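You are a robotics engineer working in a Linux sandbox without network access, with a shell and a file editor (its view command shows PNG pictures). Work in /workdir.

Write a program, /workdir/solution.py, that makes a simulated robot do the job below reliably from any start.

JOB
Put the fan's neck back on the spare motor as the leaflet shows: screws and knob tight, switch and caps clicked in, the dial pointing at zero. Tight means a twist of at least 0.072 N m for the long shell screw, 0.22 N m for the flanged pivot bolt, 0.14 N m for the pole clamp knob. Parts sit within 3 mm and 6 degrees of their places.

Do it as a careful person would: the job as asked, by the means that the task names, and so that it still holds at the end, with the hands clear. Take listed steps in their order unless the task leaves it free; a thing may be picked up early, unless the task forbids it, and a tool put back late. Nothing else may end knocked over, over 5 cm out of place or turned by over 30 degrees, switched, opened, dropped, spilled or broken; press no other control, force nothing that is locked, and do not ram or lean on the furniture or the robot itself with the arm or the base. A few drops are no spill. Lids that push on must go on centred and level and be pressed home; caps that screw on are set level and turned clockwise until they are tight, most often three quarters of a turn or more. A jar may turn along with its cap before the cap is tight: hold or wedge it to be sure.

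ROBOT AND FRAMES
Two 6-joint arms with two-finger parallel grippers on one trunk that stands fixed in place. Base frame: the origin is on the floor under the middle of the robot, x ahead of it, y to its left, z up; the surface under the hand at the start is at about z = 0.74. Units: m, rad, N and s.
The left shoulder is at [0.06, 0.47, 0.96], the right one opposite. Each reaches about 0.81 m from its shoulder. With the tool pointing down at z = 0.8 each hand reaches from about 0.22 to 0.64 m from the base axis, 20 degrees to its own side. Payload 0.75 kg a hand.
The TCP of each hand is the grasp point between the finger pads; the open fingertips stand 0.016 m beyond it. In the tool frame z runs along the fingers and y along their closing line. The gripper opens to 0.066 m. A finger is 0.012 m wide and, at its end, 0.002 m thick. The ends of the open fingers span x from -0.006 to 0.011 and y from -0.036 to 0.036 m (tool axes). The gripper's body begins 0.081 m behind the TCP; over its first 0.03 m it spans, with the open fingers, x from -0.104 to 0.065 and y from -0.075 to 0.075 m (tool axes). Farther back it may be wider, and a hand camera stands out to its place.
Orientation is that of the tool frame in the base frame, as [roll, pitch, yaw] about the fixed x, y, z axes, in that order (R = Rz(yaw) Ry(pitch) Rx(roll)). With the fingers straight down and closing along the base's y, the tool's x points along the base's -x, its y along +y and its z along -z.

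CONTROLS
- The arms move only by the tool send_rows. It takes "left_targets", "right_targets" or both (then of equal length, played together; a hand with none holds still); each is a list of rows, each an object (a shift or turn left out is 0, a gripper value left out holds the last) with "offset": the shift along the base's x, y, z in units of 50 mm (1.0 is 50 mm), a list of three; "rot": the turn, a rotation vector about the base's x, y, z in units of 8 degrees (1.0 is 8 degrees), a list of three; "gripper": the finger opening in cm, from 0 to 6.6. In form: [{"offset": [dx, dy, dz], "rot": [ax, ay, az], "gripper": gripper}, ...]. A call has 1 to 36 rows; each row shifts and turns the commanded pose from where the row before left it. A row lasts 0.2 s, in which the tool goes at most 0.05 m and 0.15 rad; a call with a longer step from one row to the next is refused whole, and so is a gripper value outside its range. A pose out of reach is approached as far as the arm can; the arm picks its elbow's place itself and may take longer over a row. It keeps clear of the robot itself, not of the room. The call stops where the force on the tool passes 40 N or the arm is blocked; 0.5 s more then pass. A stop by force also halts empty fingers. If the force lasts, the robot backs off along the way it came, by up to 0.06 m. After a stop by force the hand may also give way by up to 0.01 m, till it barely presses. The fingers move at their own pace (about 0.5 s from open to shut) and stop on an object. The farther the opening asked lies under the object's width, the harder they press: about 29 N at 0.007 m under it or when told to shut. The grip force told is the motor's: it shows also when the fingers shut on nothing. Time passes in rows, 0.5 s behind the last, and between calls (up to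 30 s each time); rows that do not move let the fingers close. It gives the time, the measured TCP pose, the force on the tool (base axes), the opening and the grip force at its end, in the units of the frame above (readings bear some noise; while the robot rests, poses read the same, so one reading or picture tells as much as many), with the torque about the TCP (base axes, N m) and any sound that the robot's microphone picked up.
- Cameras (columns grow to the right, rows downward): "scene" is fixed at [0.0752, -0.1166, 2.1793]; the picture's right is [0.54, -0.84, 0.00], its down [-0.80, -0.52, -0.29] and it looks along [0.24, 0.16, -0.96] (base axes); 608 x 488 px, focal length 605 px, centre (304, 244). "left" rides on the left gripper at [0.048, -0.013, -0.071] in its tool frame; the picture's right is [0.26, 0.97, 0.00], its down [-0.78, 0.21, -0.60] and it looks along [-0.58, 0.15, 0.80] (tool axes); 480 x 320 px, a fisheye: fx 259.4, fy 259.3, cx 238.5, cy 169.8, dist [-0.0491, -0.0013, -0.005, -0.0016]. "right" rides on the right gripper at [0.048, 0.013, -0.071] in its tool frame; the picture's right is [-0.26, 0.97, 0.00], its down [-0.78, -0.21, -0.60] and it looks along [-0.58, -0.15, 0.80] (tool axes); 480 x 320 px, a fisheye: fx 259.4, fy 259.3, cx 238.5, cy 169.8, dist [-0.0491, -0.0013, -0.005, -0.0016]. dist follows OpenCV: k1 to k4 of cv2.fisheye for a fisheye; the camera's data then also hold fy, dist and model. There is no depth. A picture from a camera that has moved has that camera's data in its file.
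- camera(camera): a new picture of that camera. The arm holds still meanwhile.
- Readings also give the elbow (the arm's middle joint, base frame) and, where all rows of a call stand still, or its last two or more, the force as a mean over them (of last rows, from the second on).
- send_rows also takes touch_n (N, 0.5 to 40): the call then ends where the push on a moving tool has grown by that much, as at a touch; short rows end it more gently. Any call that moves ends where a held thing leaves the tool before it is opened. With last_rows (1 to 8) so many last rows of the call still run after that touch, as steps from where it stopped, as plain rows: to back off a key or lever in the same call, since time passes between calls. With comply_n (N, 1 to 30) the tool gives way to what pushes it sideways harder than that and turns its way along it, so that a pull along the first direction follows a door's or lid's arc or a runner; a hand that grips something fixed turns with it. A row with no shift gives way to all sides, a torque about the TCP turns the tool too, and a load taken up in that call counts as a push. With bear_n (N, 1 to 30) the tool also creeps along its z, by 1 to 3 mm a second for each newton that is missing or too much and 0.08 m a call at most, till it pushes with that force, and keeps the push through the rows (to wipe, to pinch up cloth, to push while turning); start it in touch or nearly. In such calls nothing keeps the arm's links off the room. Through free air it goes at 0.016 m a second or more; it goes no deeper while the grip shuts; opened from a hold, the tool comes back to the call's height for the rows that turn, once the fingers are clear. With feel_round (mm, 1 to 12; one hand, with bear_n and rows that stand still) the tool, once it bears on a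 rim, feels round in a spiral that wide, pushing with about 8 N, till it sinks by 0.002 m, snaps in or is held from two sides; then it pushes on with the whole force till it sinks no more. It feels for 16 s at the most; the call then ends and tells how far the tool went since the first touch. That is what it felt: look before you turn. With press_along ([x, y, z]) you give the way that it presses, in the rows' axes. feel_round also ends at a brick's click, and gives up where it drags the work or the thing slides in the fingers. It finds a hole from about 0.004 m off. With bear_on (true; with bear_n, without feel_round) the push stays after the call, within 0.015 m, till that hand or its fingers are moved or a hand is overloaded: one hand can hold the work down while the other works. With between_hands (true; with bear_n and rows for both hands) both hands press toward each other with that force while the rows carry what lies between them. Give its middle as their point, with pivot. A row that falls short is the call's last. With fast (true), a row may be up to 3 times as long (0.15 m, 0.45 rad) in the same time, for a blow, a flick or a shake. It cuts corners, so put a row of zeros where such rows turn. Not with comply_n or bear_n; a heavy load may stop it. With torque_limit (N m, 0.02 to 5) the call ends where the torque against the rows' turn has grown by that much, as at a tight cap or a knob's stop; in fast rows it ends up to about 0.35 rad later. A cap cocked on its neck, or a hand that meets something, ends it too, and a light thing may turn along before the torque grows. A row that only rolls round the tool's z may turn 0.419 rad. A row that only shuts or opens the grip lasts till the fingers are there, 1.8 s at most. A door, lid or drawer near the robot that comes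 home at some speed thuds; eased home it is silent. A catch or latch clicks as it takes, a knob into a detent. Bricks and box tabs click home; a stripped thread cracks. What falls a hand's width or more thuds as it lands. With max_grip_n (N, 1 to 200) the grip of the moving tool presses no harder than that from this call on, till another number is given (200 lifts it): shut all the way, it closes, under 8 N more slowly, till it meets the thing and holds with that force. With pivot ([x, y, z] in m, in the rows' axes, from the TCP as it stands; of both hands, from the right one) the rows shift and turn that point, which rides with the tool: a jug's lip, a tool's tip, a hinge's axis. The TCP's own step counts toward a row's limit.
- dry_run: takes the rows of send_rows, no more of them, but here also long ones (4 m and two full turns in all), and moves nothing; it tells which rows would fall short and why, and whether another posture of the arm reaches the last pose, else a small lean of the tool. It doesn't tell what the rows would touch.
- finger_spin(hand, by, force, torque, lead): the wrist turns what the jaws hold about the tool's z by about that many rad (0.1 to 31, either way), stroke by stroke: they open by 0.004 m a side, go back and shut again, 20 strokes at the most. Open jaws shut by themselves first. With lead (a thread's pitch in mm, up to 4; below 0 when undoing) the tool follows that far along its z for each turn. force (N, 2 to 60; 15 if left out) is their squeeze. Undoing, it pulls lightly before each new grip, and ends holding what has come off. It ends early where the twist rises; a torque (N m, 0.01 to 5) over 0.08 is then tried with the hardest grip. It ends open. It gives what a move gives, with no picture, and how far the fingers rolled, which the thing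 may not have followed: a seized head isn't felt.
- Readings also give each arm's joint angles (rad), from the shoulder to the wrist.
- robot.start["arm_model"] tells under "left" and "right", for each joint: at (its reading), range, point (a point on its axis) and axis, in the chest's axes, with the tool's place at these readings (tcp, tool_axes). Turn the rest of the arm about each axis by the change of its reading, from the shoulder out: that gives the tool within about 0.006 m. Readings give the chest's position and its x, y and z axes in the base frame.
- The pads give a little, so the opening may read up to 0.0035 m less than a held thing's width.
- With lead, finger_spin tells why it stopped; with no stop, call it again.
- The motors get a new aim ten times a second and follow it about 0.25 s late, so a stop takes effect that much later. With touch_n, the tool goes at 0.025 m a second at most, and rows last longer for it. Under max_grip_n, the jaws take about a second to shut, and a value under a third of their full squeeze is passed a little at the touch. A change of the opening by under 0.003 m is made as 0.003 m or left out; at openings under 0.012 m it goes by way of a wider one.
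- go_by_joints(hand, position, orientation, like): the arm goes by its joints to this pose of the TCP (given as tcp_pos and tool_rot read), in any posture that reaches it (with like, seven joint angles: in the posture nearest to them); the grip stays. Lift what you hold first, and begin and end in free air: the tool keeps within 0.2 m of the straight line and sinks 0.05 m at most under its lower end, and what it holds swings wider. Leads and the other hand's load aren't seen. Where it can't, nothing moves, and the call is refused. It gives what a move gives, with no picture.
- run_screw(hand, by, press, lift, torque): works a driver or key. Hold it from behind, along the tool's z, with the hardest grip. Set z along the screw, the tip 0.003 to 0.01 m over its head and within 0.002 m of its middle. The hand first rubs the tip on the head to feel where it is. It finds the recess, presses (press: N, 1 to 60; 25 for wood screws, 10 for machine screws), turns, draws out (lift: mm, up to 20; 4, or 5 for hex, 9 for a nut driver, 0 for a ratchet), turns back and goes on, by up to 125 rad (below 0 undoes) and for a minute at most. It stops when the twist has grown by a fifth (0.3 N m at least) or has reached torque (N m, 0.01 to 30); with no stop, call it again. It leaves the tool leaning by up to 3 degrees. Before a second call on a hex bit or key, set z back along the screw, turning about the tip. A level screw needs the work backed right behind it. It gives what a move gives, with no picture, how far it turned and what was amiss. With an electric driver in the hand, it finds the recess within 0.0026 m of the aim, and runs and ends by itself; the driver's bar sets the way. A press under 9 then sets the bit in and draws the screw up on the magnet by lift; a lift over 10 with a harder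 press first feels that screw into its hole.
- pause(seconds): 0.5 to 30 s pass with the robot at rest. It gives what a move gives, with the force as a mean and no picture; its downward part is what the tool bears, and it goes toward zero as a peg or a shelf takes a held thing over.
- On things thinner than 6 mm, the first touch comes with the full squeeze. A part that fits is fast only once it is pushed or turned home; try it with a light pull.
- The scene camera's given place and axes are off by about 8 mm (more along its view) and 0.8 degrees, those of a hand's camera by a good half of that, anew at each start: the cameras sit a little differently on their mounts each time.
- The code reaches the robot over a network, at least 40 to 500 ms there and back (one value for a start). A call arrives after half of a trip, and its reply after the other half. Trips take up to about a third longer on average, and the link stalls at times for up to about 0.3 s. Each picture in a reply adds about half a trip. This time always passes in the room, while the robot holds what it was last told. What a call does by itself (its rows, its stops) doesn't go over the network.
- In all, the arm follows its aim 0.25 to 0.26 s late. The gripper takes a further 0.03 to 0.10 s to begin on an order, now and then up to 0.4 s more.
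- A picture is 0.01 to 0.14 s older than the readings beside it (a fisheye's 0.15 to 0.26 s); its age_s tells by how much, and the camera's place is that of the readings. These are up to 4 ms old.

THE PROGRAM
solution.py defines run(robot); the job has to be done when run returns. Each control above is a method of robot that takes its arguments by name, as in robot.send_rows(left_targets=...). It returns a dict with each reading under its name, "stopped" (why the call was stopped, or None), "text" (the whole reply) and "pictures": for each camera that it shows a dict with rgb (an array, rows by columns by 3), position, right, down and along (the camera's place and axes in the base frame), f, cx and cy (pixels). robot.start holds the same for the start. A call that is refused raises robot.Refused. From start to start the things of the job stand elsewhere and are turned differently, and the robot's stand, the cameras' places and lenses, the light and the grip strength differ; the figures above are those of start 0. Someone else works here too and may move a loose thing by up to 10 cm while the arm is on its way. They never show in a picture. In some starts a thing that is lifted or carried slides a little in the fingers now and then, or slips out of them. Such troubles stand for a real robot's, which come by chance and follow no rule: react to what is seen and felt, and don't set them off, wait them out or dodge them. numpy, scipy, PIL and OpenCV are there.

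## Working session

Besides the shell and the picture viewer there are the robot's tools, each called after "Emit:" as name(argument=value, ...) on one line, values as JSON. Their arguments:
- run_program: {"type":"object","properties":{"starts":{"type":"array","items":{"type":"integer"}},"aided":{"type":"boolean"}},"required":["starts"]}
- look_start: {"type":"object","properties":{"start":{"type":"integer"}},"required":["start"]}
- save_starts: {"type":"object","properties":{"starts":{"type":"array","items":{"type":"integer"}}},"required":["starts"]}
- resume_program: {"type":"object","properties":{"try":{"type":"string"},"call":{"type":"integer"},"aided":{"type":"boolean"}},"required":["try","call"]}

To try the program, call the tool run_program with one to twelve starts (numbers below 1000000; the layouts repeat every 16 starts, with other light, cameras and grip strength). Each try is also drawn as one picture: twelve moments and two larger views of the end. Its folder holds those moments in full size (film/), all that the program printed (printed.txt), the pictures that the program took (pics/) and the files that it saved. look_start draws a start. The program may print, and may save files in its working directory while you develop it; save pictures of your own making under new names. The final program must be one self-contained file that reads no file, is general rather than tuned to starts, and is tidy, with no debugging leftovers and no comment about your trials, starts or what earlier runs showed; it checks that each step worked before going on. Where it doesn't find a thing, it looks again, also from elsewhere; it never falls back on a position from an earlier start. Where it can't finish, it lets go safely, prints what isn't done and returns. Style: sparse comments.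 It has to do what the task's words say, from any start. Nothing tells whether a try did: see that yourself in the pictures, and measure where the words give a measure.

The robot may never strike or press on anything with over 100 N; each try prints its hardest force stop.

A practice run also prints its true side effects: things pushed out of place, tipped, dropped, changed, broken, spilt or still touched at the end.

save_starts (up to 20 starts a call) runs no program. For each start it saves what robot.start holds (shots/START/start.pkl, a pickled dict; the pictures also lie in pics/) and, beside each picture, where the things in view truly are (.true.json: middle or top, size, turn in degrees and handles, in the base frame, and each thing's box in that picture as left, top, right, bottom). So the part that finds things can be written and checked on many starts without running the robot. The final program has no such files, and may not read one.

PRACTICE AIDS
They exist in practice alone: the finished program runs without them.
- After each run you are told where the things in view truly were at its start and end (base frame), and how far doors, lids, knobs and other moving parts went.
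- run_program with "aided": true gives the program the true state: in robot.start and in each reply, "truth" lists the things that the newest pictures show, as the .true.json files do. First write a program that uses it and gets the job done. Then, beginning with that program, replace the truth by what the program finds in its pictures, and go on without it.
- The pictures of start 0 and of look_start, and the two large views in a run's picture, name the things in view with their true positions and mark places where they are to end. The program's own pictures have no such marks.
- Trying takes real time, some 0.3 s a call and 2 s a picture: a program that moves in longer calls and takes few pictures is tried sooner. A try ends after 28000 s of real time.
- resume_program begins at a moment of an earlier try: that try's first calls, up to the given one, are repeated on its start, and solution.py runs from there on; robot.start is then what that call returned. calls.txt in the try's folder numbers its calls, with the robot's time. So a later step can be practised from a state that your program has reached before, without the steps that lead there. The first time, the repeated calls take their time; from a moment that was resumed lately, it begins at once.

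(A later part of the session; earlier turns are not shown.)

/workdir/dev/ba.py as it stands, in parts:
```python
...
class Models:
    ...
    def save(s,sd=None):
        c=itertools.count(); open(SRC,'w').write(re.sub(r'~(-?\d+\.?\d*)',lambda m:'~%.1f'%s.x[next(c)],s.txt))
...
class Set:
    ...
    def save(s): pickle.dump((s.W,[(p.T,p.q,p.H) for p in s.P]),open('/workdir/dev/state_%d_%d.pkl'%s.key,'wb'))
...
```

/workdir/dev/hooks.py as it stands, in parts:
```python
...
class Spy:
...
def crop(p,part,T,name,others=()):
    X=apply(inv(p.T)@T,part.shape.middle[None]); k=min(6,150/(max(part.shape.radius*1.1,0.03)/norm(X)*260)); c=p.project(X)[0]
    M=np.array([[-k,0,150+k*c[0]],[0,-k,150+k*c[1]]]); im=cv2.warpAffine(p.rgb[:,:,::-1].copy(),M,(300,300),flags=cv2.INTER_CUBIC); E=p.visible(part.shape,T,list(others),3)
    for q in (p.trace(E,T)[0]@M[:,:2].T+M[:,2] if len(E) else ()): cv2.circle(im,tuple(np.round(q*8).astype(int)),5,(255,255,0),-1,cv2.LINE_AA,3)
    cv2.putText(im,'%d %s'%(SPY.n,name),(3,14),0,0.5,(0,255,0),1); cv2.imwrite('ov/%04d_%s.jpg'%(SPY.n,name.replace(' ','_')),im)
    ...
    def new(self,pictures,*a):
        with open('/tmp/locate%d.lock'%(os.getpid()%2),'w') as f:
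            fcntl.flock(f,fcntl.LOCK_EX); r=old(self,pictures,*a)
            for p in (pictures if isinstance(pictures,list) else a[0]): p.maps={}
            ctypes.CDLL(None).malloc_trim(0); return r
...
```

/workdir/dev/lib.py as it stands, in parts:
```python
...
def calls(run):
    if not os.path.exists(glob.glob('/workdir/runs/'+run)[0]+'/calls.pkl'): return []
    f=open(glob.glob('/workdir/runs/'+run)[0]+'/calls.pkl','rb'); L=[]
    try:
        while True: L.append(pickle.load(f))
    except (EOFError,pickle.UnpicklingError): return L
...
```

```bash
cd /workdir; grep -n -A22 "^def bench\|^def motor" src/b_shapes.py | cut -c1-190 | head -50; cat runs/052_start527/printed.txt | tail -40 | cut -c1-200
```

```text
33:def motor_shape():
34-    under, lug_top, mount, axis = 48.5, 57.7, 26.4, shift(115, 0, 75.5) @ turn(EX, 90)
35-    section = [(a * x, b * z) for a in (1, -1) for b in (1, -1) for x, z in ((1, 0.38), (0.82, 0.82), (0.38, 1))]
36-    return Shape([
37-        tube(18.8, under, lug_top),
38-        box((10.0, mount), 28.0, (under, lug_top), False),
39-        tube(7.3, lug_top, 79.2, 3.2),
40-        box((mount, 51.5), (-33.2, 28.8), (47.9, 102.2)),
41-        Hull([(115 + r * x, y, 75.5 + r * z) for x, z in section for y, r in ((-63, 66), (58, 60), (82, 44))], False),
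42-        tube(20, 60, 82, place=axis, drawn=False),
43-        tube(5, 60, 143, place=axis, drawn=False),
44-        box((170, 205), (15, 55), (55, 95), False),
45-    ])
46-
47-
48-def stands_shape():
49-    rack_top, block_top, tray, rail, rails, seat_top = 26.1, 70.0, 5.8, 6.4, (-172.0, -127.3), 12.2
50-    solids = [
51-        box((28.2, 62.1), (-284.6, -154.9), (0, rack_top)),
52-        box((-13.7, 35.9), (-382.9, -333.4), (0, block_top)),
53-        box((-183.5, -116.2), (-154.7, -95.3), (0, tray)),
54-        box(rails, (-140.8, -135.6), (tray, rail)),
55-        box(rails, (-114.0, -108.8), (tray, rail)),
et('mark',s.n)>CFG.get('calls',260): raise SystemExit('limit')
                                                                                             ^^^^^^^^^^^^^^^^^^^^^^^^^
SystemExit: limit
```

```bash
cd /workdir; cat src/h_search.py | sed -n 150,419p
```

```text
    def volume(self, pictures, low, high, pale=()):
        return Volume(self.floor(lattice(low, high, Volume.STEP)), pictures, (self.wood, self.bench.T), pale, self.things())

    def find_leaflet(self, pictures):
        """Slides the leaflet's foot about till it covers no wood and has wood before and beside it."""
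        rough, self.leaflet.T = self.leaflet.T, None
        low = rough[:2, 3] - (0.2, 0.32)
        volume = self.volume(pictures, low, low + (0.36, 0.5))
        covered = volume.sample(volume.ground, 0.5)[..., 0]
        guesses = np.array([rough @ shift(x, y) @ turn(EZ, a) for x in range(-10, 150, 6) for y in range(-50, 70, 10) for a in range(-16, 17, 2)])
        merits = 0
        for sign, x, y in ((1, -90, -202), (-1, -103, -218)):
            points = np.vstack([line((x, y, 0), (x, 100, 0), 8), line((x, y, 0), (0, y, 0), 8)])[:, :3]
            cells = ((guesses[:, :2, :3] @ points.T + guesses[:, :2, 3:] - low[:, None]) / Volume.STEP).transpose(1, 0, 2)
            merits = merits + sign * ndimage.map_coordinates(covered, cells, order=0, cval=0.5).mean(1)
        note("leaflet", merits.max())
        self.leaflet.T, self.leaflet.sure = guesses[merits.argmax()] if merits.max() > 0.3 else rough, True

    def weigh(self, part, guesses, volume, askew=False):
        """Fits a part from each of the guesses, and tells what the passable fits are worth."""
        mm, degrees, blurs = (2.5, 7, (3, 2, 1)) if askew else ((2.5, 2.5, 0.7), (0.7, 0.7, 10), (2, 1))
        for T, (inner, outer) in guesses:
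            views = volume.showing(apply(T, part.shape.middle) + 8 * MM * EZ)
            if part is self.parts["dial"]:
                T = pointing(T, views)
            fit = Fit(part.shape, T, part.doubt(T, mm, degrees), views, self.things(), blurs)
            if fit.count > 90 and fit.score > 0.17:
                filled = volume.sample(apply(fit.T, np.vstack([inner, outer])), 0.4)[:, 0]
                merit = filled[:len(inner)].mean() - filled[len(inner):].mean()
                yield (fit.score - 0.12) * fit.count ** 0.3 + 2 * merit - askew, part, fit, views

    def identify(self, parts, volume):
        """Gives each of the parts the pose that the pictures bear out best, if any."""
        found = []
        for part in parts:
            guesses = list(volume.guesses(part, 3 + 24 // len(parts) if part.shape.radius < 0.05 else 3))
            guesses += [(T, stencil(part)) for T in part.last_seen]
            for thing, hole in ((self.parts["knob"], KNOB_HOLE), (self.driver, DRIVER_HOLE)):
                if part is thing:
                    guesses += [(self.bench.T @ hole @ turn(EZ, a), template(part.shape, np.eye(4))) for a in (0, 22)]
            found += self.weigh(part, guesses, volume)
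        note("found", found)
        for worth, part, fit, views in sorted(found, key=lambda f: -f[0]):
            if part.T is None and worth > LIKELY and not self.clashes(part, fit.T):
                leaning = Fit(part.shape, fit.T, part.doubt(fit.T, (1.5, 1.5, 2.5), (12, 12, 5)), views, self.things(), (2, 1, 1))
                part.T, part.sure = part.facing(leaning.T if leaning.score > 1.2 * fit.score else fit.T, AS_FOUND), worth > SURE
                part.last_seen = [fit.T]

    def slanted(self, part, volume, middle):
        """Distinct poses about a point, at any slant, in which a part rests on something and best fills what shows there."""
        def merits(poses):
            cells = ((p @ poses[:, :3, :3].transpose(0, 2, 1) + poses[:, None, :3, 3] - cube[0, 0, 0]) / step for p in points)
            inside, outside, gaps = (ndimage.map_coordinates(v, c.transpose(2, 0, 1), order=0) for v, c in zip((shown, shown, room), cells))
            return inside.mean(1) - outside.mean(1) - np.maximum(np.abs(gaps.min(1)) - step / 2, 0) / (30 * MM)

        def shaken(poses, share, turns):
            poses = poses @ pose(part.shape.middle) @ turns @ pose(-part.shape.middle)
            poses[:, :3, 3] += self.random.normal(0, share * part.shape.radius, (len(poses), 3))
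            return poses

        points, step = [*(p[:100] for p in stencil(part)), part.points[::1 + len(part.points) // 150]], part.shape.radius / 14
        cube = middle + (np.indices((64, 64, 64)).transpose(1, 2, 3, 0) - 32) * step
        room = np.minimum(self.distance(cube, self.things(), 10 * MM), cube[..., 2] - TABLE)
        shown = volume.sample(cube, 0.4)[..., 0] * (room > -1 * MM)
        yaws, heights, rolls = self.random.uniform(-1, 1, (3, 1500))
        poses = shaken(pose(middle - part.shape.middle), 0.25, spun(2, np.pi * yaws) @ spun(1, np.arccos(heights)) @ spun(2, np.pi * rolls))
        scores = merits(poses)
        for share in np.linspace(0.12, 0.04, 25):
            a, b, c = self.random.normal(0, 3 * DEG, (3, len(poses)))
            tried = shaken(poses, share, spun(0, a) @ spun(1, b) @ spun(2, c))
            new = merits(tried)
            poses[new > scores], scores = tried[new > scores], np.maximum(scores, new)
        for _ in range(60):
            T = poses[scores.argmax()]
            yield T
            scores[np.einsum("nij,mij->nm", poses[:, :3, :3], (T @ part.alike)[:, :3, :3]).max(1) > 1 + 2 * np.cos(14 * DEG)] -= 9

    def rummage(self, part, pictures, low, high):
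        """Looks for a part that may be propped on something or lie on the work itself, where most of its colour shows."""
        shells = [(p.shape, p.T) for p in self.parts.values() if p.fitted and p.colour == WHITE]
        before, part.T = part.T, None
        volume = self.volume(pictures, low, high, [(self.bench.shape, self.bench.T), *shells] * (part.colour[1] < 0))
        points = lattice(low, high, 5 * MM)[:, :, None] + np.arange(2.5, 160, 5)[:, None] * MM * EZ
        gaps = np.minimum(self.distance(points, self.things()), points[..., 2] - TABLE)
        near, amount, guesses, found = (gaps > 0) & (gaps < part.shape.radius), np.zeros(gaps.shape), [], []
        tints = volume.sample(points[near])
        amount[near] = tints[:, 0] ** 2 * likeness(tints, part.colour)
        amount = ndimage.gaussian_filter(amount, part.shape.radius / (15 * MM))
        for _ in range(2):
            middle = points[np.unravel_index(amount.argmax(), amount.shape)]
            note("peak", middle, amount.max())
            guesses += self.slanted(part, volume, middle)
            amount[np.linalg.norm(points - middle, axis=-1) < 1.5 * part.shape.radius] = 0
        for _ in range(4):
            found = sorted([*found, *self.weigh(part, zip(guesses, itertools.repeat(stencil(part))), volume, askew=True)], key=lambda f: -f[0])
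            guesses = [fit.T for _, _, fit, _ in found[:6]]
        note("found", found)
        note("rummaged", float(found[0][0]) if found else 0)
        worth = found[0][0] if found else 0
        part.T, part.sure = (part.facing(guesses[0], AS_FOUND), worth > SURE) if worth > LIKELY else (before, False)

    def locate(self, pictures, low, high, strayed=None):
        """Looks in a patch of the table for all parts that have no pose: the big ones first, the faint steel ones last."""
        for wanted in ((WHITE,), (BLACK, GREY, RED, BROWN, ORANGE), (STEEL,)):
            parts, before = [], None
            while parts != before:
                before, parts = parts, [p for p in (*self.parts.values(), self.driver) if p.T is None and p.colour in wanted]
                if parts and parts != before:
                    self.identify(parts, self.volume(pictures, low, high))
        if strayed and (strayed.T is None or not strayed.sure):
            self.rummage(strayed, pictures, low, high)

    def find_screws(self, pictures, least):
        """Looks for the screws in their rack."""
        for key, hole in SCREW_HOLES.items():
            part, T = self.parts[key], self.bench.T @ hole
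            if part.T is None:
                nearest = sorted(pictures, key=lambda p: -len(p.visible(part.shape, T, self.things())))[:4]
                fit = Fit(part.shape, T, part.doubt(T, 0.7, 0.5), nearest, self.things(), (2, 1))
                note("rack", fit.score, fit.count)
                if fit.score >= least:
                    part.T, part.sure = T, fit.score > 0.25

    def clashes(self, part, T):
        """Whether a part at that pose would share its place with another."""
        def covers(a, A, b, B):
            gap = apply(inv(A) @ B, b.middle) - a.middle
            return norm(gap) < 12 * MM or (np.abs(gap) < 0.4 * (a.high - a.low)).all()

        others = [(p.shape, p.T) for p in self.parts.values() if p.T is not None and p.shape.radius < 0.05]
        return any(covers(part.shape, T, *other) or covers(*other, part.shape, T) for other in others)

    def floor(self, points):
        """The points, moved up or down onto the table or the fixture that stands there."""
        local = apply(inv(self.bench.T), points.reshape(-1, 3)) * [1, 1, 0]
        origin = local.mean(0) + 8 * EZ
        rays = unit(local - origin)
        depth = np.minimum(self.bench.shape.hit(origin, rays), -8 / rays[:, 2])
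        return apply(self.bench.T, origin + rays * depth[:, None]).reshape(points.shape)

    def viewpoints(self, low, high, count=220):
        """Pairs of an arm and joint values from which its camera can safely look down on a patch."""
        found = []
        for arm in self.free_arms():
            draws = self.random.uniform([*low - 0.06, TABLE + 0.08, -np.pi, -0.5, -0.45], [*high + 0.03, TABLE + 0.25, np.pi, 0.8, 0.45], (3000, 6))
            tools = spun(2, draws[:, 3]) @ spun(1, draws[:, 4]) @ spun(0, draws[:, 5]) @ DOWN
            tools[:, :3, 3] = draws[:, :3]
            q = arm.joints(tools)
            q = q[arm.allows(q) & (arm.stretch(q) < REACH - 15 * MM) & (np.abs(q[:, 5]) < 2.6) & (np.abs(q[:, 3]) < 1)][:2 * count]
            if len(q):
                found += [(arm, v) for v in q[self.clearance(arm, q, WIDEST, self.things(), enough=30 * MM) > 29 * MM][:count]]
        return found

    def coverage(self, arm, q, cells, sharp):
        """How well a picture from there would show each of the cells: fully from the distance `sharp` or nearer."""
        picture = copy.copy(arm.lens)
        picture.q, picture.width, picture.blockers = q, WIDEST, []
        arm.place(picture)
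        X, rays = apply(inv(picture.T), cells), cells - picture.T[:3, 3]
        distance = np.linalg.norm(X, axis=1)
        worth = np.minimum((sharp / distance) ** 2, 1) * -rays[:, 2] / distance * picture.inside(picture.project(X), 20) * (distance < 0.42)
        ids = np.flatnonzero(worth)
        for aside in (-6 * MM, 6 * MM):
            worth[ids] *= ~picture.hidden(X[ids] + aside * EX, self.things(self.leaflet))
        return worth

    def tour(self, cells, need, count, sharp):
        """Takes pictures that between them show the cells in need, and lessens the need by what they show."""
        pool = self.viewpoints(cells[need > 0, :2].min(0), cells[need > 0, :2].max(0))
        worths = np.array([self.coverage(arm, q, cells, sharp) for arm, q in pool])
        eyes = np.array([arm.eye(q)[:3, 3] for arm, q in pool])
        chosen, fresh, pictures = [], np.ones(len(pool)), []
        for _ in range(min(count, len(pool))):
            best = int(((worths @ need + 1e-6) * fresh).argmax())
            chosen.append(pool[best])
            need *= 1 - 0.7 * worths[best]
            fresh = np.minimum(fresh, np.linalg.norm(eyes - eyes[best], axis=1) / 0.1)
        while chosen:
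            chosen.sort(key=lambda view: (view[0] is not self.busy, np.abs(view[1] - view[0].q) @ [3, 3, 3, 1, 1, 1]))
            arm, q = chosen.pop(0)
            with contextlib.suppress(Trouble):
                self.go(arm, arm.true(q), WIDEST)
            pictures.append(self.look(arm))
        for picture in pictures:
            picture.arm.place(picture)
        return pictures

    def patch(self, middle, size):
        """The corners of a square about a point, cut to the part of the table where things can lie, and cells on it."""
        corners = apply(self.bench.T, np.array([[TOP[0][0], -620, 0], [230, 540, 0]]) * MM)[:, :2]
        middle = np.clip(middle[:2], *corners)
        low, high = np.clip([middle - size, middle + size], *corners)
        cells = self.floor(lattice(low, high, 0.01 + 0.01 * min(size, 0.6))).reshape(-1, 3)
        return low, high, cells[cells[:, 2] < TABLE + 47 * MM] + 8 * MM * EZ

    def seek(self, middle, size, count, pictures=(), strayed=None):
        """Looks over a patch till all parts are found, or one that has strayed, and more closely at whatever else shows there."""
        wanted = [strayed] if strayed else self.parts.values()
        low, high, cells = self.patch(middle, size)
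        need = np.exp(-(np.linalg.norm(cells - middle, axis=1) / size) ** 2)
        pictures = [*pictures, *self.tour(cells, need, count, 0.25)]
        if not self.leaflet.sure:
            self.find_leaflet(pictures)
        for again in (True, True, False):
            for picture in pictures:
                picture.arm.place(picture)
            self.find_screws(pictures, 0 if again else 0.2)
            self.locate(pictures, low, high, strayed)
            doubtful = [part for part in wanted if part.T is None or not part.sure]
            if not again or not doubtful:
                break
            if all(part.T is not None for part in doubtful):
                spots = np.array([part.over(part.T, 4 * MM) for part in doubtful])
                pictures += self.tour(spots, np.ones(len(spots)), 1 + len(spots), 0.14)
                for part in doubtful:
                    part.T = None
                self.find_screws(pictures, 0.2)
                self.locate(pictures, low, high, strayed)
                if all(part.T is not None for part in doubtful):
                    break
            unexplained = self.volume(pictures, low, high).voxels[..., 0].max(2)
            index = ((cells[:, :2] - low) / Volume.STEP).T
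            need += ndimage.map_coordinates(ndimage.maximum_filter(unexplained, 5), index, order=0) > 0.45
            pictures += self.tour(cells, need, 2 + count // 3, 0.18)
        return all(part.T is not None for part in wanted)

    def regain(self, part):
        """Finds a part that has been moved or dropped, and checks on its loose neighbours."""
        middle = apply(self.seat_of("lower") if part.T is None else part.T, part.shape.middle)
        for size, count in ((0.14, 3), (0.3, 6), (1.2, 14)):
            low, high, _ = self.patch(middle, size)
            before = {p: p.T for p in (part, *self.parts.values())
                      if p is part or p.T is not None and not p.fitted and np.all((p.T[:2, 3] > low + 0.03) & (p.T[:2, 3] < high - 0.03))}
            for p in before:
                p.T = None
            found = self.seek(middle, size, count, strayed=part)
            for p, T in before.items():
                p.T = T if p.T is None else p.facing(p.T, AS_FOUND if T is None else T)
            if found:
                return
        raise Trouble(f"the {part.name} can't be found")

    def survey(self):
        """Calibrates both arms on the cradle and finds all parts."""
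        for arm in self.arms:
            arm.jump(self.parked(arm))
        pictures = self.calibrate(self.arms[0], 1) + self.calibrate(self.arms[1], -1)
        self.leaflet.T = self.bench.T @ shift(140, 340)
        self.seek(apply(self.bench.T, [-0.08, -0.15, 0]), 0.75, 14, pictures)
        for part in self.parts.values():
            if part.T is None:
                with contextlib.suppress(Trouble):
                    self.regain(part)

    def calibrate(self, arm, side):
        known = self.bench.T
        for aside in (0, -0.05, 0.05):
            pictures = []
            for x, y, yaw, lean in HIGH_VIEWS:
                self.go(arm, pose([x, side * (y + aside), TABLE + 0.28]) @ turn(EZ, side * yaw + 400 * aside) @ turn(EY, lean) @ DOWN, WIDEST)
                pictures.append(arm.picture())
                arm.sight_fingers(pictures[-1])
            for picture in pictures:
                arm.place(picture)
            if self.register(arm, pictures):
                return pictures
            arm.forget()
            self.bench.T = known
        raise Trouble("the cradle with the motor can't be found")
```

```bash
cd /workdir; for s in 518 519 535; do echo == $s; W=130 dev/L 052_start$s "STEP" | grep -i "knob\|TROUBLE\|STEP" | grep -v "hampered" | grep -B3 -A2 "TROUBLE" | head -60; done; sed -n 288,307p src/j_job.py
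```

```text
== 518
1304 1927s STEP knob real 2274 cpu 118
1304 1927s route clamp knob 0.85 left via tilt 28 slope 0 w 30 open 37
1307 1937s refine clamp knob n 176 score 0.18 moved 0.3,-0.5,0.1 -0.5,-0.2,-3.2 
1307 1937s TROUBLE the clamp knob isn't where it was
1322 1970s route clamp knob 0.86 left via tilt 28 slope 0 w 30 open 37
1328 1993s refine clamp knob n 175 score 0.19 moved -0.1,0.7,0.1 0.5,-0.4,0.4 
1328 1993s TROUBLE the clamp knob isn't where it was
1342 2028s route clamp knob 0.93 left via tilt 29 slope 1 w 30 open 37
1347 2050s refine clamp knob n 177 score 0.18 moved 0.1,0.7,0.2 -0.5,-0.5,-1.8 
1347 2050s TROUBLE the clamp knob isn't where it was
1361 2079s route clamp knob 0.96 left via tilt 30 slope 1 w 30 open 37
1366 2098s refine clamp knob n 175 score 0.17 moved -0.9,0.4,0.1 1.1,-0.4,-0.3 
1366 2098s TROUBLE the clamp knob isn't where it was
1379 2126s route clamp knob 0.85 left via tilt 28 slope 0 w 30 open 37
1382 2142s refine clamp knob n 178 score 0.21 moved 1.1,-0.1,0.1 1.7,-0.0,1.9 
1397 2157s grasp clamp knob n 131 score 0.26 moved 0.9,-0.4,0.0 0.7,2.9,-0.4 
1412 2177s refine clamp knob n 164 score 0.23 moved 4.6,-4.5,-0.0 0.9,1.0,3.7 
1412 2177s TROUBLE the clamp knob doesn't lie as it was set down
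1436 2242s route clamp knob 0.25 right via tilt 16 slope 0 w 30 open 37
1441 2265s refine clamp knob n 148 score 0.34 moved -0.1,0.3,0.2 -7.6,-6.6,1.4 
== 519
735 1086s refine clamp knob n 129 score 0.37 moved -0.2,0.0,-0.1 0.2,-0.3,-0.9 
746 1099s grasp clamp knob n 156 score 0.31 moved 0.3,-0.0,0.8 -0.4,-2.1,0.3 
760 1119s refine clamp knob n 145 score 0.23 moved 1.2,0.3,0.0 -2.7,-2.8,-0.7 
760 1119s TROUBLE the clamp knob doesn't lie as it was set down
778 1152s route clamp knob 0.46 right via tilt 6 slope 1 w 30 open 37
781 1163s refine clamp knob n 144 score 0.36 moved -0.3,-0.1,-0.0 1.0,0.8,1.4 
795 1178s grasp clamp knob n 149 score 0.36 moved 0.4,0.2,0.2 1.4,-0.8,-0.5 
807 1192s refine clamp knob n 144 score 0.18 moved -1.4,-2.6,-0.0 3.3,3.2,3.4 
807 1192s TROUBLE the clamp knob doesn't lie as it was set down
819 1209s route clamp knob 0.57 right via tilt 7 slope 4 w 30 open 38
822 1218s refine clamp knob n 143 score 0.21 moved -0.1,0.4,0.1 1.2,0.5,0.8 
834 1231s grasp clamp knob n 152 score 0.39 moved 1.0,0.2,0.7 2.8,-3.7,2.0 
846 1245s refine clamp knob n 149 score 0.14 moved -0.6,-2.7,-0.1 5.2,5.2,0.6 
846 1245s TROUBLE the clamp knob doesn't lie as it was set down
864 1277s route clamp knob 0.64 right via tilt 9 slope 1 w 30 open 40
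867 1289s refine clamp knob n 141 score 0.34 moved -0.4,-0.1,-0.1 1.4,0.6,-0.9 
881 1304s grasp clamp knob n 157 score 0.23 moved -0.1,0.1,-0.2 -0.3,-0.1,-0.9 
893 1319s refine clamp knob n 143 score 0.24 moved 0.1,-2.9,0.6 -8.9,-8.9,-4.8 
893 1319s TROUBLE the clamp knob doesn't lie as it was set down
911 1348s route clamp knob 0.52 right via tilt 5 slope -2 w 30 open 38
914 1352s refine clamp knob n 144 score 0.34 moved 0.8,0.2,0.1 0.7,-0.4,1.5 
921 1361s grasp clamp knob n 153 score 0.28 moved -1.5,-0.3,3.1 1.6,6.3,2.0 
931 1374s refine clamp knob n 144 score 0.23 moved 2.3,1.9,0.1 -2.5,-2.5,1.1 
931 1374s TROUBLE the clamp knob doesn't lie as it was set down
931 1374s TROUBLE the clamp knob doesn't lie as it was set down
1016 1501s STEP bolt real 1814 cpu 124
1041 1546s TROUBLE the pivot bolt doesn't lie as it was set down
1094 1661s STEP turn_bolt real 1944 cpu 148
1195 1814s STEP drive_bolt real 2081 cpu 148
== 535
719 949s refine clamp knob n 158 score 0.27 moved 0.7,-0.4,0.7 0.4,-0.5,-2.7 
728 958s grasp clamp knob n 159 score 0.31 moved 0.5,0.2,0.8 0.3,-2.7,0.2 
740 975s refine clamp knob n 152 score 0.23 moved 1.1,2.0,-0.0 -2.1,-2.1,0.4 
740 975s TROUBLE the clamp knob doesn't lie as it was set down
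758 1001s route clamp knob 0.44 right via tilt 2 slope -1 w 30 open 37
761 1012s refine clamp knob n 153 score 0.33 moved -0.1,0.3,0.1 1.8,1.5,0.5 
770 1021s grasp clamp knob n 158 score 0.32 moved -0.4,-0.1,-0.6 2.0,-0.4,-1.0 
783 1035s refine clamp knob n 153 score 0.19 moved -1.5,-2.3,-0.1 3.2,0.0,-5.0 
783 1035s TROUBLE the clamp knob doesn't lie as it was set down
795 1052s route clamp knob 0.44 right via tilt 2 slope -0 w 30 open 37
798 1059s refine clamp knob n 150 score 0.16 moved -0.8,-0.6,-0.0 1.3,-0.8,1.8 
798 1059s TROUBLE the clamp knob isn't where it was
810 1073s route clamp knob 0.44 right via tilt 1 slope -0 w 30 open 37
813 1079s refine clamp knob n 150 score 0.16 moved -0.7,-0.2,0.0 -0.1,-0.1,1.8 
813 1079s TROUBLE the clamp knob isn't where it was
831 1110s route clamp knob 0.57 right via tilt 4 slope 4 w 30 open 37
834 1124s refine clamp knob n 149 score 0.30 moved -0.1,-0.8,0.2 -1.8,0.4,0.8 
843 1133s grasp clamp knob n 153 score 0.29 moved 1.3,0.1,0.4 -0.2,-2.9,-1.2 
855 1145s refine clamp knob n 153 score 0.11 moved -1.4,-0.6,-0.0 0.7,0.0,-4.2 
855 1145s TROUBLE the clamp knob doesn't lie as it was set down
868 1170s route clamp knob 0.43 right via tilt 2 slope -1 w 30 open 37
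871 1180s refine clamp knob n 148 score 0.30 moved 1.9,-0.3,0.1 0.4,-0.1,0.5 
--
1315 1726s STEP knob real 1966 cpu 140
1315 1726s route clamp knob 0.12 right via tilt 6 slope 1 w 30 open 37
1320 1736s refine clamp knob n 148 score 0.19 moved -0.5,0.9,0.0 -4.2,-0.3,-4.9 
1320 1736s TROUBLE the clamp knob isn't where it was
1333 1758s route clamp knob 0.07 right via tilt 5 slope -0 w 30 open 37
1336 1767s refine clamp knob n 147 score 0.25 moved -0.3,0.0,0.1 1.9,-0.7,1.4 
1345 1775s grasp clamp knob n 163 score 0.33 moved 0.8,-0.1,-0.1 0.1,-5.0,0.8 
1357 1788s refine clamp knob n 153 score 0.23 moved 0.1,-2.9,0.0 -0.0,0.1,1.4 
1357 1788s TROUBLE the clamp knob doesn't lie as it was set down
1371 1811s route clamp knob 0.83 left direct tilt 28 slope 0 w 30 open 37
1374 1817s refine clamp knob n 155 score 0.51 moved -0.4,0.2,0.4 0.2,-0.2,0.1 
        for arm in sorted(self.arms, key=lambda arm: arm is not self.busy):
            self.busy = arm
            with contextlib.suppress(Trouble, self.robot.Refused):
                if arm.held is not None:
                    self.set_down(arm, self.stops(arm.held, arm.held.T[None], self.things()))
            with contextlib.suppress(Trouble, self.robot.Refused):
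                self.park(arm)


def run(robot):
    job, steps = Job(robot), list(SEATS)
    try:
        job.survey()
        while steps:
            job.fit_part(steps[0])
            steps.pop(0)
        print("The neck is on the motor.")
    except (Trouble, robot.Refused) as trouble:
        print(f"Stopped: {trouble}. Not done: {', '.join(job.parts[key].name for key in steps)}.")
    job.clear_hands()
```

```bash
cd /workdir/dev; cat > ovs.py <<'E'
import sys,glob
from PIL import Image
ims=[]
for a in sys.argv[1:]:
    r,ns=a.split(':')
    for n in ns.split(','):
        for f in sorted(glob.glob('../runs/%s/ov/%04d_*.jpg'%(r,int(n)))): ims.append(Image.open(f))
out=Image.new('RGB',(1500,2400)); x=y=h=0
for i in ims:
    if x+i.size[0]>1500: x=0;y+=h;h=0
    out.paste(i,(x,y)); x+=i.size[0]; h=max(h,i.size[1])
out.crop((0,0,1500,y+h)).save('/tmp/a.png')
E
python ovs.py 052_start518:1307,1328,1412,1441 052_start519:760,781,807,846,893,931 052_start535:783,798,855,1320,1357
```

```text
(no output)
```

View /tmp/a.png

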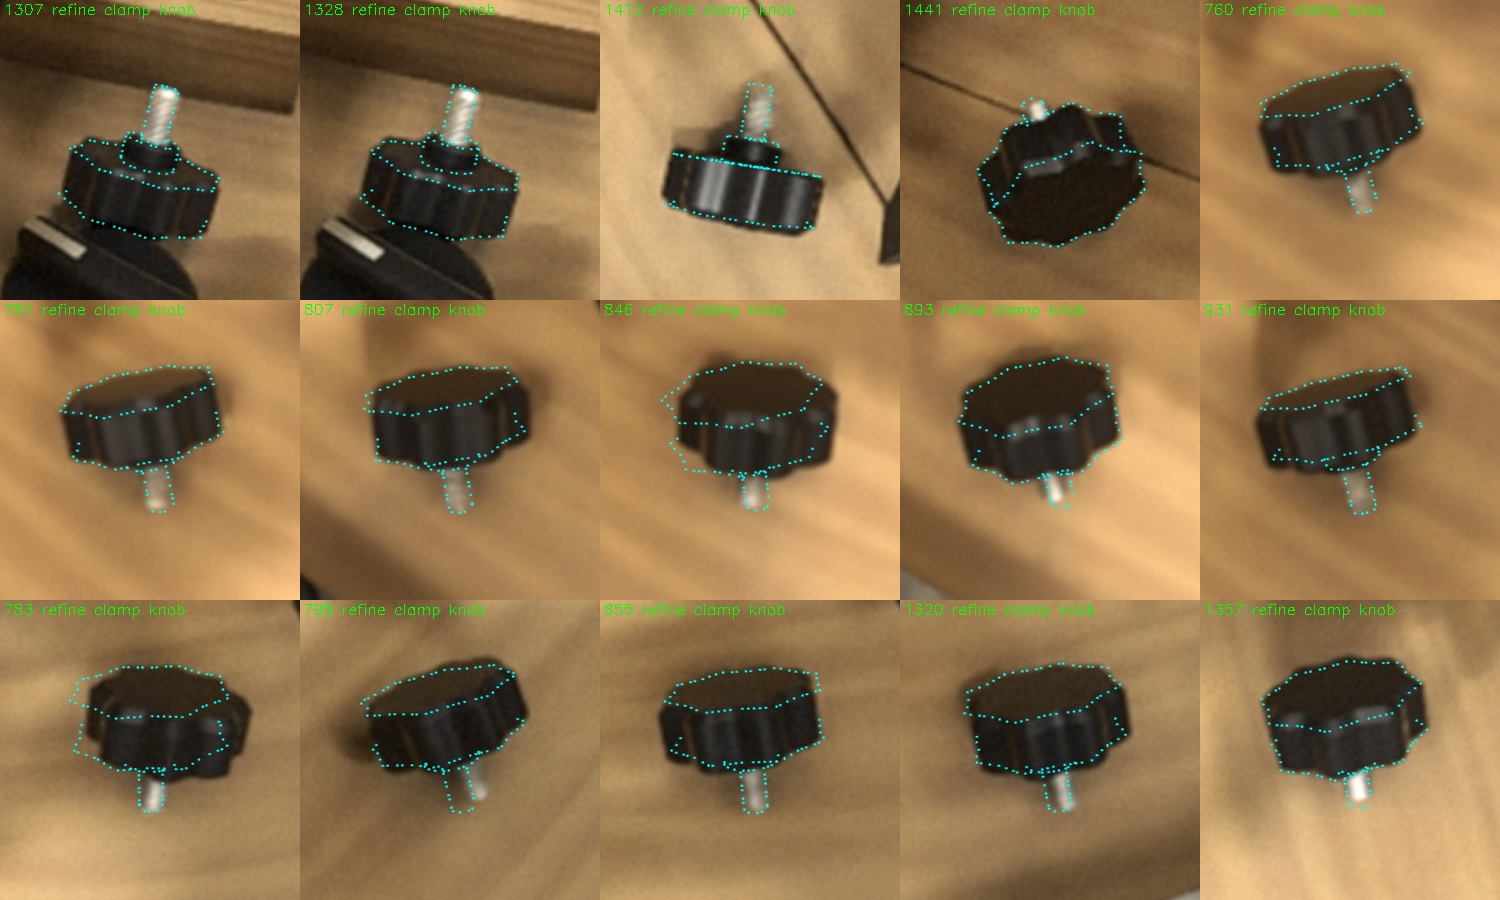

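```bash
cd /workdir; cat src/c_vision.py | sed -n 60,195p
```

```text
            turns = np.arange(BINS, dtype="f4") * np.float32(2 * np.pi / BINS)
            self.maps[0] = np.array([(255 * strength * np.maximum(0, np.cos(phase - a)) ** 2).astype("u1") for a in turns])
        if blur not in self.maps:
            disc = cv2.getStructuringElement(cv2.MORPH_ELLIPSE, (2 * blur + 1,) * 2)
            self.maps[blur] = np.array([cv2.GaussianBlur(cv2.dilate(m, disc), (0, 0), 0.8 * blur) for m in self.maps[0]])
        return self.maps[blur]

    def support(self, uv, normals, blur):
        """Edge strength under pixels (..., n, 2) whose edges have the given normals (n, 2)."""
        bins = np.round(np.arctan2(normals[..., 1], normals[..., 0]) * BINS / np.pi).astype(np.int32) % BINS
        u, v = (np.clip(uv[..., i] + 0.5, 0, self.size[i] - 1).astype(np.int32) for i in (0, 1))
        return self.edge_map(blur).take((bins * self.size[1] + v) * self.size[0] + u)

    def match(self, uv, normals, reach):
        """The offset of the likeliest edge along each normal, and how clear it is."""
        offsets = np.arange(-reach - 1, reach + 1.01, 0.5)
        along = normals[:, None, ::-1] * [1, -1]
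        line_ = uv[:, None] + offsets[:, None] * normals[:, None]
        a, b, c = (cv2.remap(self.light, (line_ + s * along).astype("f4"), None, cv2.INTER_CUBIC, borderMode=cv2.BORDER_REPLICATE)
                   for s in (-1, 0, 1))
        mean = (a + b + c) / 3
        change = mean[:, 2:] - mean[:, :-2]
        across, aside = np.linalg.norm(change, axis=-1), np.linalg.norm(c - a, axis=-1)[:, 2:-2] / 2
        shown = np.linalg.norm(change * (np.maximum(mean[:, 1:-1], 0) + 0.003) ** (1 / GAMMA - 1), axis=-1)[:, 1:-1] * 255 / GAMMA
        before, here, after = across[:, :-2], across[:, 1:-1], across[:, 2:]
        merit = ((here > before) & (here >= after) & (here > 2 * aside) & (shown > 3)) * np.sqrt(shown)
        best = np.arange(len(uv)), (merit * np.exp(-0.85 * (offsets[2:-2] / reach) ** 2)).argmax(1)
        bend = np.minimum(before[best] - 2 * here[best] + after[best], -1e-7)
        clear = (merit[best] > 0) * shown[best] / (shown[best] + 10)
        return np.where(clear > 0, offsets[2:-2][best[1]] + 0.25 * (before[best] - after[best]) / bend, 0), clear

    def hidden(self, X, others):
        """Which points (camera frame) lie behind one of the others, given as (shape, pose in the room)."""
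        depth, rays, out = np.linalg.norm(X, axis=1), unit(X), np.zeros(len(X), bool)
        for shape, C in self.blockers + [(s, inv(self.T) @ T) for s, T in others]:
            middle = apply(C, shape.middle)
            nearest = np.clip(rays @ middle, 0, depth)[:, None] * rays
            ids = np.flatnonzero(~out & (((nearest - middle) ** 2).sum(1) < shape.radius ** 2))
            if len(ids):
                out[ids] = shape.hit(inv(C)[:3, 3], rays[ids] @ C[:3, :3]) < depth[ids] - 0.5 * MM
        return out

    def depth_map(self, backdrops, others):
        """How far each pixel sees, or zero where it doesn't end on one of the backdrops."""
        u, v = np.meshgrid(*(np.arange(1.5, n, 4) for n in self.size))
        rays = self.rays(np.stack([u.ravel(), v.ravel()], 1))
        seen = [(s, inv(self.T) @ T) for s, T in backdrops + others] + self.blockers
        depths = np.array([shape.hit(inv(C)[:3, 3], rays @ C[:3, :3]) for shape, C in seen], "f4")
        depth = depths[:len(backdrops)].min(0)
        depth = np.where(depth < depths.min(0) + 2 * MM, depth, 0).reshape(u.shape)
        depth = cv2.erode(depth, cv2.getStructuringElement(cv2.MORPH_CROSS, (3, 3)))
        return cv2.resize(depth, tuple(self.size.tolist()), interpolation=cv2.INTER_NEAREST)

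    def pixels(self, points, depth):
        """Which points of the room show, their pixels as indices, and how far off they are."""
        X = apply(inv(self.T).astype("f4"), points.astype("f4"))
        far = np.sqrt((X * X).sum(1))
        ids = np.flatnonzero((far < 0.5) & (X[:, 2] > 0.5 * far))
        uv = self.project(X[ids])
        u, v = np.clip(uv + 0.5, 0, self.size - 1).astype(int).T
        shown = self.inside(uv) & (depth[v, u] > far[ids] - 6 * MM)
        return ids[shown], (v[shown], u[shown]), far[ids[shown]]

    def tints(self, bare):
        """For each pixel how unlike wood it is, how red and how bright, given pixels that mostly show the bare table."""
        r, g, b = cv2.split(cv2.GaussianBlur(GAMMA * np.log(self.rgb.astype("f4") + 4), (0, 0), 0.7))
        warm, blue, bright = (v - np.median(v[bare]) for v in (r - g, b - g, g))
        grey, red = blue - 0.6 * warm, warm + 0.6 * blue
        return np.dstack([np.clip(np.maximum((grey - 0.08) / 0.4, (red - 0.07) / 0.2), 0, 1), red, bright])

    def visible(self, shape, T, others, apart=2.0):
        """Edge samples of a shape at pose T that this picture can show, some pixels apart."""
        C = inv(self.T) @ T
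        eye = inv(C)[:3, 3]
        edges = shape.edges(eye)
        X = apply(C, edges[:, :3])
        uv = self.project(X)
        length = np.linalg.norm(self.project(X + edges[:, 3:] @ C[:3, :3].T * MM) - uv, axis=1)
        ids = np.flatnonzero((np.diff(np.floor(np.cumsum(np.r_[0, np.minimum(length / apart, 1)]))) > 0) & self.inside(uv))
        ids = ids[~self.hidden(X[ids], others)]
        if len(ids):
            ids = ids[shape.hit(eye, unit(edges[ids, :3] - eye)) > np.linalg.norm(X[ids], axis=1) - 0.1 * MM]
        return edges[ids]

    def trace(self, edges, T):
        """Pixels and normals of edge samples, and the pixels' flow with a twist in the shape's own frame."""
        C = inv(self.T) @ T
        X = apply(C, edges[:, :3])
        uv = self.project(X)
        tangents = unit(self.project(X + edges[:, 3:] @ C[:3, :3].T * 1e-5) - uv)
        return uv, tangents[:, ::-1] * [1, -1], self.flow(X) @ adjoint(C)


class Fit:
    """Lays a shape on the edges in pictures, starting from pose T with covariance cov in the shape's frame."""

    def __init__(self, shape, T, cov, pictures, others, blurs=(1,), reaches=(3, 2, 1.5)):
        self.T, self.information, self.score, self.count = T, np.zeros((6, 6)), 0.0, 0
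        values, vectors = np.linalg.eigh(cov)
        root = vectors * np.sqrt(np.maximum(values, 0))
        views = self.views(shape, pictures, others)
        for stage, blur in enumerate(blurs if views else ()):
            self.search(views, root * 0.45 ** stage, blur, 0.004 * (stage == 0))
        if views and max(np.abs(p.trace(e[:1], T)[0] - p.trace(e[:1], self.T)[0]).max() for p, e in views) > 3:
            views = self.views(shape, pictures, others)
        for reach in reaches if views else ():
            self.descend(views, reach, T, cov)

    def views(self, shape, pictures, others):
        found = [(p, p.visible(shape, self.T, others)) for p in pictures]
        return [(p, edges) for p, edges in found if len(edges) > 5]

    def search(self, views, root, blur, penalty):
        twists = (DRAWS @ root.T).astype("f4")
        every = 1 + sum(len(edges) for _, edges in views) // 300
        total, count = 0, 0
        for picture, edges in views:
            uv, normals, flow = picture.trace(edges[::every], self.T)
            tried = (twists @ flow.reshape(-1, 6).T.astype("f4")).reshape(len(twists), -1, 2) + uv.astype("f4")
            total, count = total + picture.support(tried, normals, blur).sum(1), count + len(uv)
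        self.T = self.T @ exp(twists[np.argmax(total / (255 * count) - penalty * (DRAWS ** 2).sum(1))].astype(float))

    def descend(self, views, reach, start, cov):
        rows = []
        for picture, edges in views:
            uv, normals, flow = picture.trace(edges, self.T)
            rows.append(np.c_[np.einsum("ni,nij->nj", normals, flow), np.stack(picture.match(uv, normals, reach), 1)])
        rows = np.vstack(rows)
        J, offset, clear = rows[:, :6], rows[:, 6], rows[:, 7]
        back, step = log(inv(self.T) @ start), np.zeros(6)
        for _ in range(4):
            weight = clear / (1 + ((offset - J @ step) / (0.3 * reach)) ** 2)
            self.information = J.T @ (J * weight[:, None])
            step = back + np.linalg.solve(np.eye(6) + cov @ self.information, cov @ J.T @ (weight * (offset - J @ back)))
        self.T, self.count = self.T @ exp(step), len(rows)
        self.score = float(np.mean(clear * (np.abs(offset - J @ step) < 0.8)))
```

```bash
cd /workdir/dev; export OMP_NUM_THREADS=1 OPENBLAS_NUM_THREADS=1; for a in 529:362 530:761; do s=${a%:*}; c=${a#*:}; echo == $s; W=140 ./L 052_start$s "STEP" | awk -v c=$c '$1>c-25 && $1<c+30'; python - <<E
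from lib import *
for n,name,k,r in calls('052_start$s'):
    if $c-1<=n<=$c+1 and 'text' in r: print(n,name,r['stopped'],r['text'][:400].replace('\n',' | '))
E
done; cat ed.py
```

```text
== 529
343 520s inserted -0.8,0.9,4.8 rot 0.4,0.2,-0.3 F -0.3,1.2,4.8 w 52.5 z 99.6
347 524s refine pole sleeve n 173 score 0.70 moved 0.2,1.1,-0.3 0.0,0.2,-0.0 
347 524s refine pole sleeve n 173 score 0.69 moved 0.2,1.1,-0.3 0.0,0.3,-0.1 
347 524s STEP upper real 611 cpu 58
347 524s route upper shell 0.04 left direct tilt 0 slope 0 w 14 open 21
350 529s refine upper shell n 503 score 0.51 moved -0.3,-0.3,-0.3 -0.0,0.2,-0.1 
358 537s gripped -1.3,0.4,-0.3 rot -0.1,0.4,0.1 F -3.6,-0.4,2.0 w 13.1 z 37.1
360 538s grasp upper shell n 329 score 0.50 moved -0.6,0.5,-0.1 -0.1,0.1,-0.3 
361 541s TEXT stopped in row 7 (left hand): the held thing left the tool; the commanded pose is now the measured one
362 542s TROUBLE the left arm was stopped
375 563s route upper shell 0.02 left direct tilt 0 slope -0 w 14 open 21
378 572s refine upper shell n 502 score 0.50 moved -0.2,0.2,-0.0 -0.1,-0.3,-0.2 
386 580s gripped 0.1,-0.2,0.3 rot 0.0,0.2,-0.2 F -1.9,-0.2,4.8 w 13.1 z 37.5
388 581s grasp upper shell n 387 score 0.52 moved 0.0,0.7,-2.5 1.5,-1.3,0.2 
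391 588s grasp upper shell n 375 score 0.53 moved -0.0,0.0,-0.4 0.1,-0.4,-0.2 
391 588s refine lower shell n 345 score 0.66 moved -0.1,1.0,-0.0 0.2,-0.2,-0.0 
361 send_rows stopped in row 7 (left hand): the held thing left the tool; the commanded pose is now the measured one clock: 541.4 | left_tcp_pos: [0.3983, 0.4396, 0.8631] | left_tool_rot: [3.14, -0.026, 2.964] | left_contact_force: [-4.9, 0.0, -1.5] | left_ft_torque: [-0.15, -0.33, 0.1] | left_width: 0.0 | left_finger_force: 25.9 | left_joint angles: [0.093, 0.162, 0.0, 2.066, -0.005, 0.939, -0.082] | left_elbow: [0.1669, 0.4602, 1.2461] | right_tcp_pos: [0.2973, -0.4703, 1.0115] | right_tool_rot: [3.14, 0.004, -2.642] | right_contac
362 go_by_joints None clock: 542.2 | left_tcp_pos: [0.3982, 0.4394, 0.8631] | left_tool_rot: [3.14, -0.026, 2.964] | left_contact_force: [-2.2, 0.3, -3.4] | left_ft_torque: [0.06, -0.34, -0.02] | left_width: 0.0 | left_finger_force: 25.6 | left_joint angles: [0.093, 0.162, 0.0, 2.066, -0.005, 0.939, -0.082] | left_elbow: [0.1669, 0.4602, 1.2461] | right_tcp_pos: [0.2973, -0.4703, 1.0115] | right_tool_rot: [3.14, 0.004, -2.642] | right_conta
363 send_rows None clock: 543.1 | left_tcp_pos: [0.3983, 0.4394, 0.8632] | left_tool_rot: [3.14, -0.026, 2.964] | left_contact_force: [-1.7, 0.3, -4.4] | left_mean force: [-1.72, 0.58, -3.37] | left_ft_torque: [0.08, -0.34, -0.04] | left_width: 0.0 | left_finger_force: 26.0 | left_joint angles: [0.093, 0.162, 0.0, 2.066, -0.005, 0.939, -0.082] | left_elbow: [0.1669, 0.4602, 1.2461] | right_tcp_pos: [0.2973, -0.4704, 1.0115] | right_tool_
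== 530
738 1041s inserted -1.1,-1.2,2.4 rot -0.3,0.2,0.2 F -10.9,-3.9,4.5 w 25.9 z 119.7
741 1044s refine screwdriver n 266 score 0.56 moved 2.0,-0.7,0.8 0.8,1.7,0.4 
741 1044s route washer 0.15 left direct tilt 0 slope -0 w 27 open 34
746 1055s refine washer n 221 score 0.42 moved -0.2,-0.4,-0.1 0.1,0.0,-0.0 
759 1066s gripped 1.1,-0.9,-0.2 rot 0.0,-0.6,-0.2 F 1.6,-1.1,3.2 w 26.3 z 18.0
760 1068s TEXT stopped in row 3 (left hand): the held thing left the tool; the commanded pose is now the measured one
761 1069s TROUBLE the left arm was stopped
776 1100s hampered washer 4.34
776 1100s route washer 0.18 left direct tilt 0 slope 0 w 27 open 34
781 1116s refine washer n 220 score 0.44 moved 0.7,-0.1,-0.0 -0.1,0.0,0.0 
787 1122s gripped 0.9,-0.8,0.2 rot -0.5,-0.2,-0.2 F -0.7,1.5,4.9 w 26.3 z 18.1
789 1123s grasp washer n 189 score 0.33 moved -0.7,0.2,-0.1 0.0,-3.5,-0.0 
760 send_rows stopped in row 3 (left hand): the held thing left the tool; the commanded pose is now the measured one clock: 1068.1 | left_tcp_pos: [0.3463, 0.0245, 0.7801] | left_tool_rot: [-3.111, 0.002, 2.095] | left_contact_force: [2.3, -3.2, 1.0] | left_ft_torque: [0.35, 0.1, -0.07] | left_width: 0.0 | left_finger_force: 23.2 | left_joint angles: [0.988, 0.838, 0.0, 1.206, 0.035, 1.098, -0.077] | left_elbow: [0.205, 0.251, 1.1171] | right_tcp_pos: [0.298, -0.4704, 1.0114] | right_tool_rot: [3.139, 0.0, 2.641] | right_contact_forc
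761 go_by_joints None clock: 1068.9 | left_tcp_pos: [0.346, 0.025, 0.7801] | left_tool_rot: [-3.11, -0.001, 2.094] | left_contact_force: [-6.5, 9.0, -1.6] | left_ft_torque: [-0.2, -0.27, -0.02] | left_width: 0.0 | left_finger_force: 23.5 | left_joint angles: [0.988, 0.838, 0.0, 1.206, 0.035, 1.101, -0.077] | left_elbow: [0.205, 0.251, 1.1171] | right_tcp_pos: [0.298, -0.4704, 1.0113] | right_tool_rot: [3.139, 0.0, 2.641] | right_contact_for
762 send_rows None clock: 1069.7 | left_tcp_pos: [0.3464, 0.0244, 0.7802] | left_tool_rot: [-3.11, 0.002, 2.094] | left_contact_force: [3.0, -3.0, -1.3] | left_mean force: [0.42, -0.95, -1.25] | left_ft_torque: [0.3, 0.11, 0.0] | left_width: 0.0 | left_finger_force: 23.1 | left_joint angles: [0.988, 0.838, 0.0, 1.206, 0.035, 1.098, -0.077] | left_elbow: [0.205, 0.251, 1.1171] | right_tcp_pos: [0.2979, -0.4704, 1.0113] | right_tool_rot: [
import re
def sub(f,a,b,cnt=1):
    f='/workdir/'+(f if '/' in f else __import__('glob').glob('/workdir/src/'+f+'_*')[0][9:]); s=open(f).read(); assert a in s,('missing',a[:60]); open(f,'w').write(s.replace(a,b) if cnt==0 else s.replace(a,b,cnt))
def put(f,name,text):
    """Replaces the def/class of that name (at the indentation of text)."""
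    f='/workdir/'+(f if '/' in f else __import__('glob').glob('/workdir/src/'+f+'_*')[0][9:]); s=open(f).read()
    m=re.search(r'^( *)(def|class) %s\b.*\n(?:(?:\1 .*)?\n)*'%name,s,re.M); assert m,name
    old=m.group(0); tail=old[len(old.rstrip('\n')):]
    open(f,'w').write(s[:m.start()]+(text.strip('\n')+tail if text.strip() else '')+s[m.end():])
```

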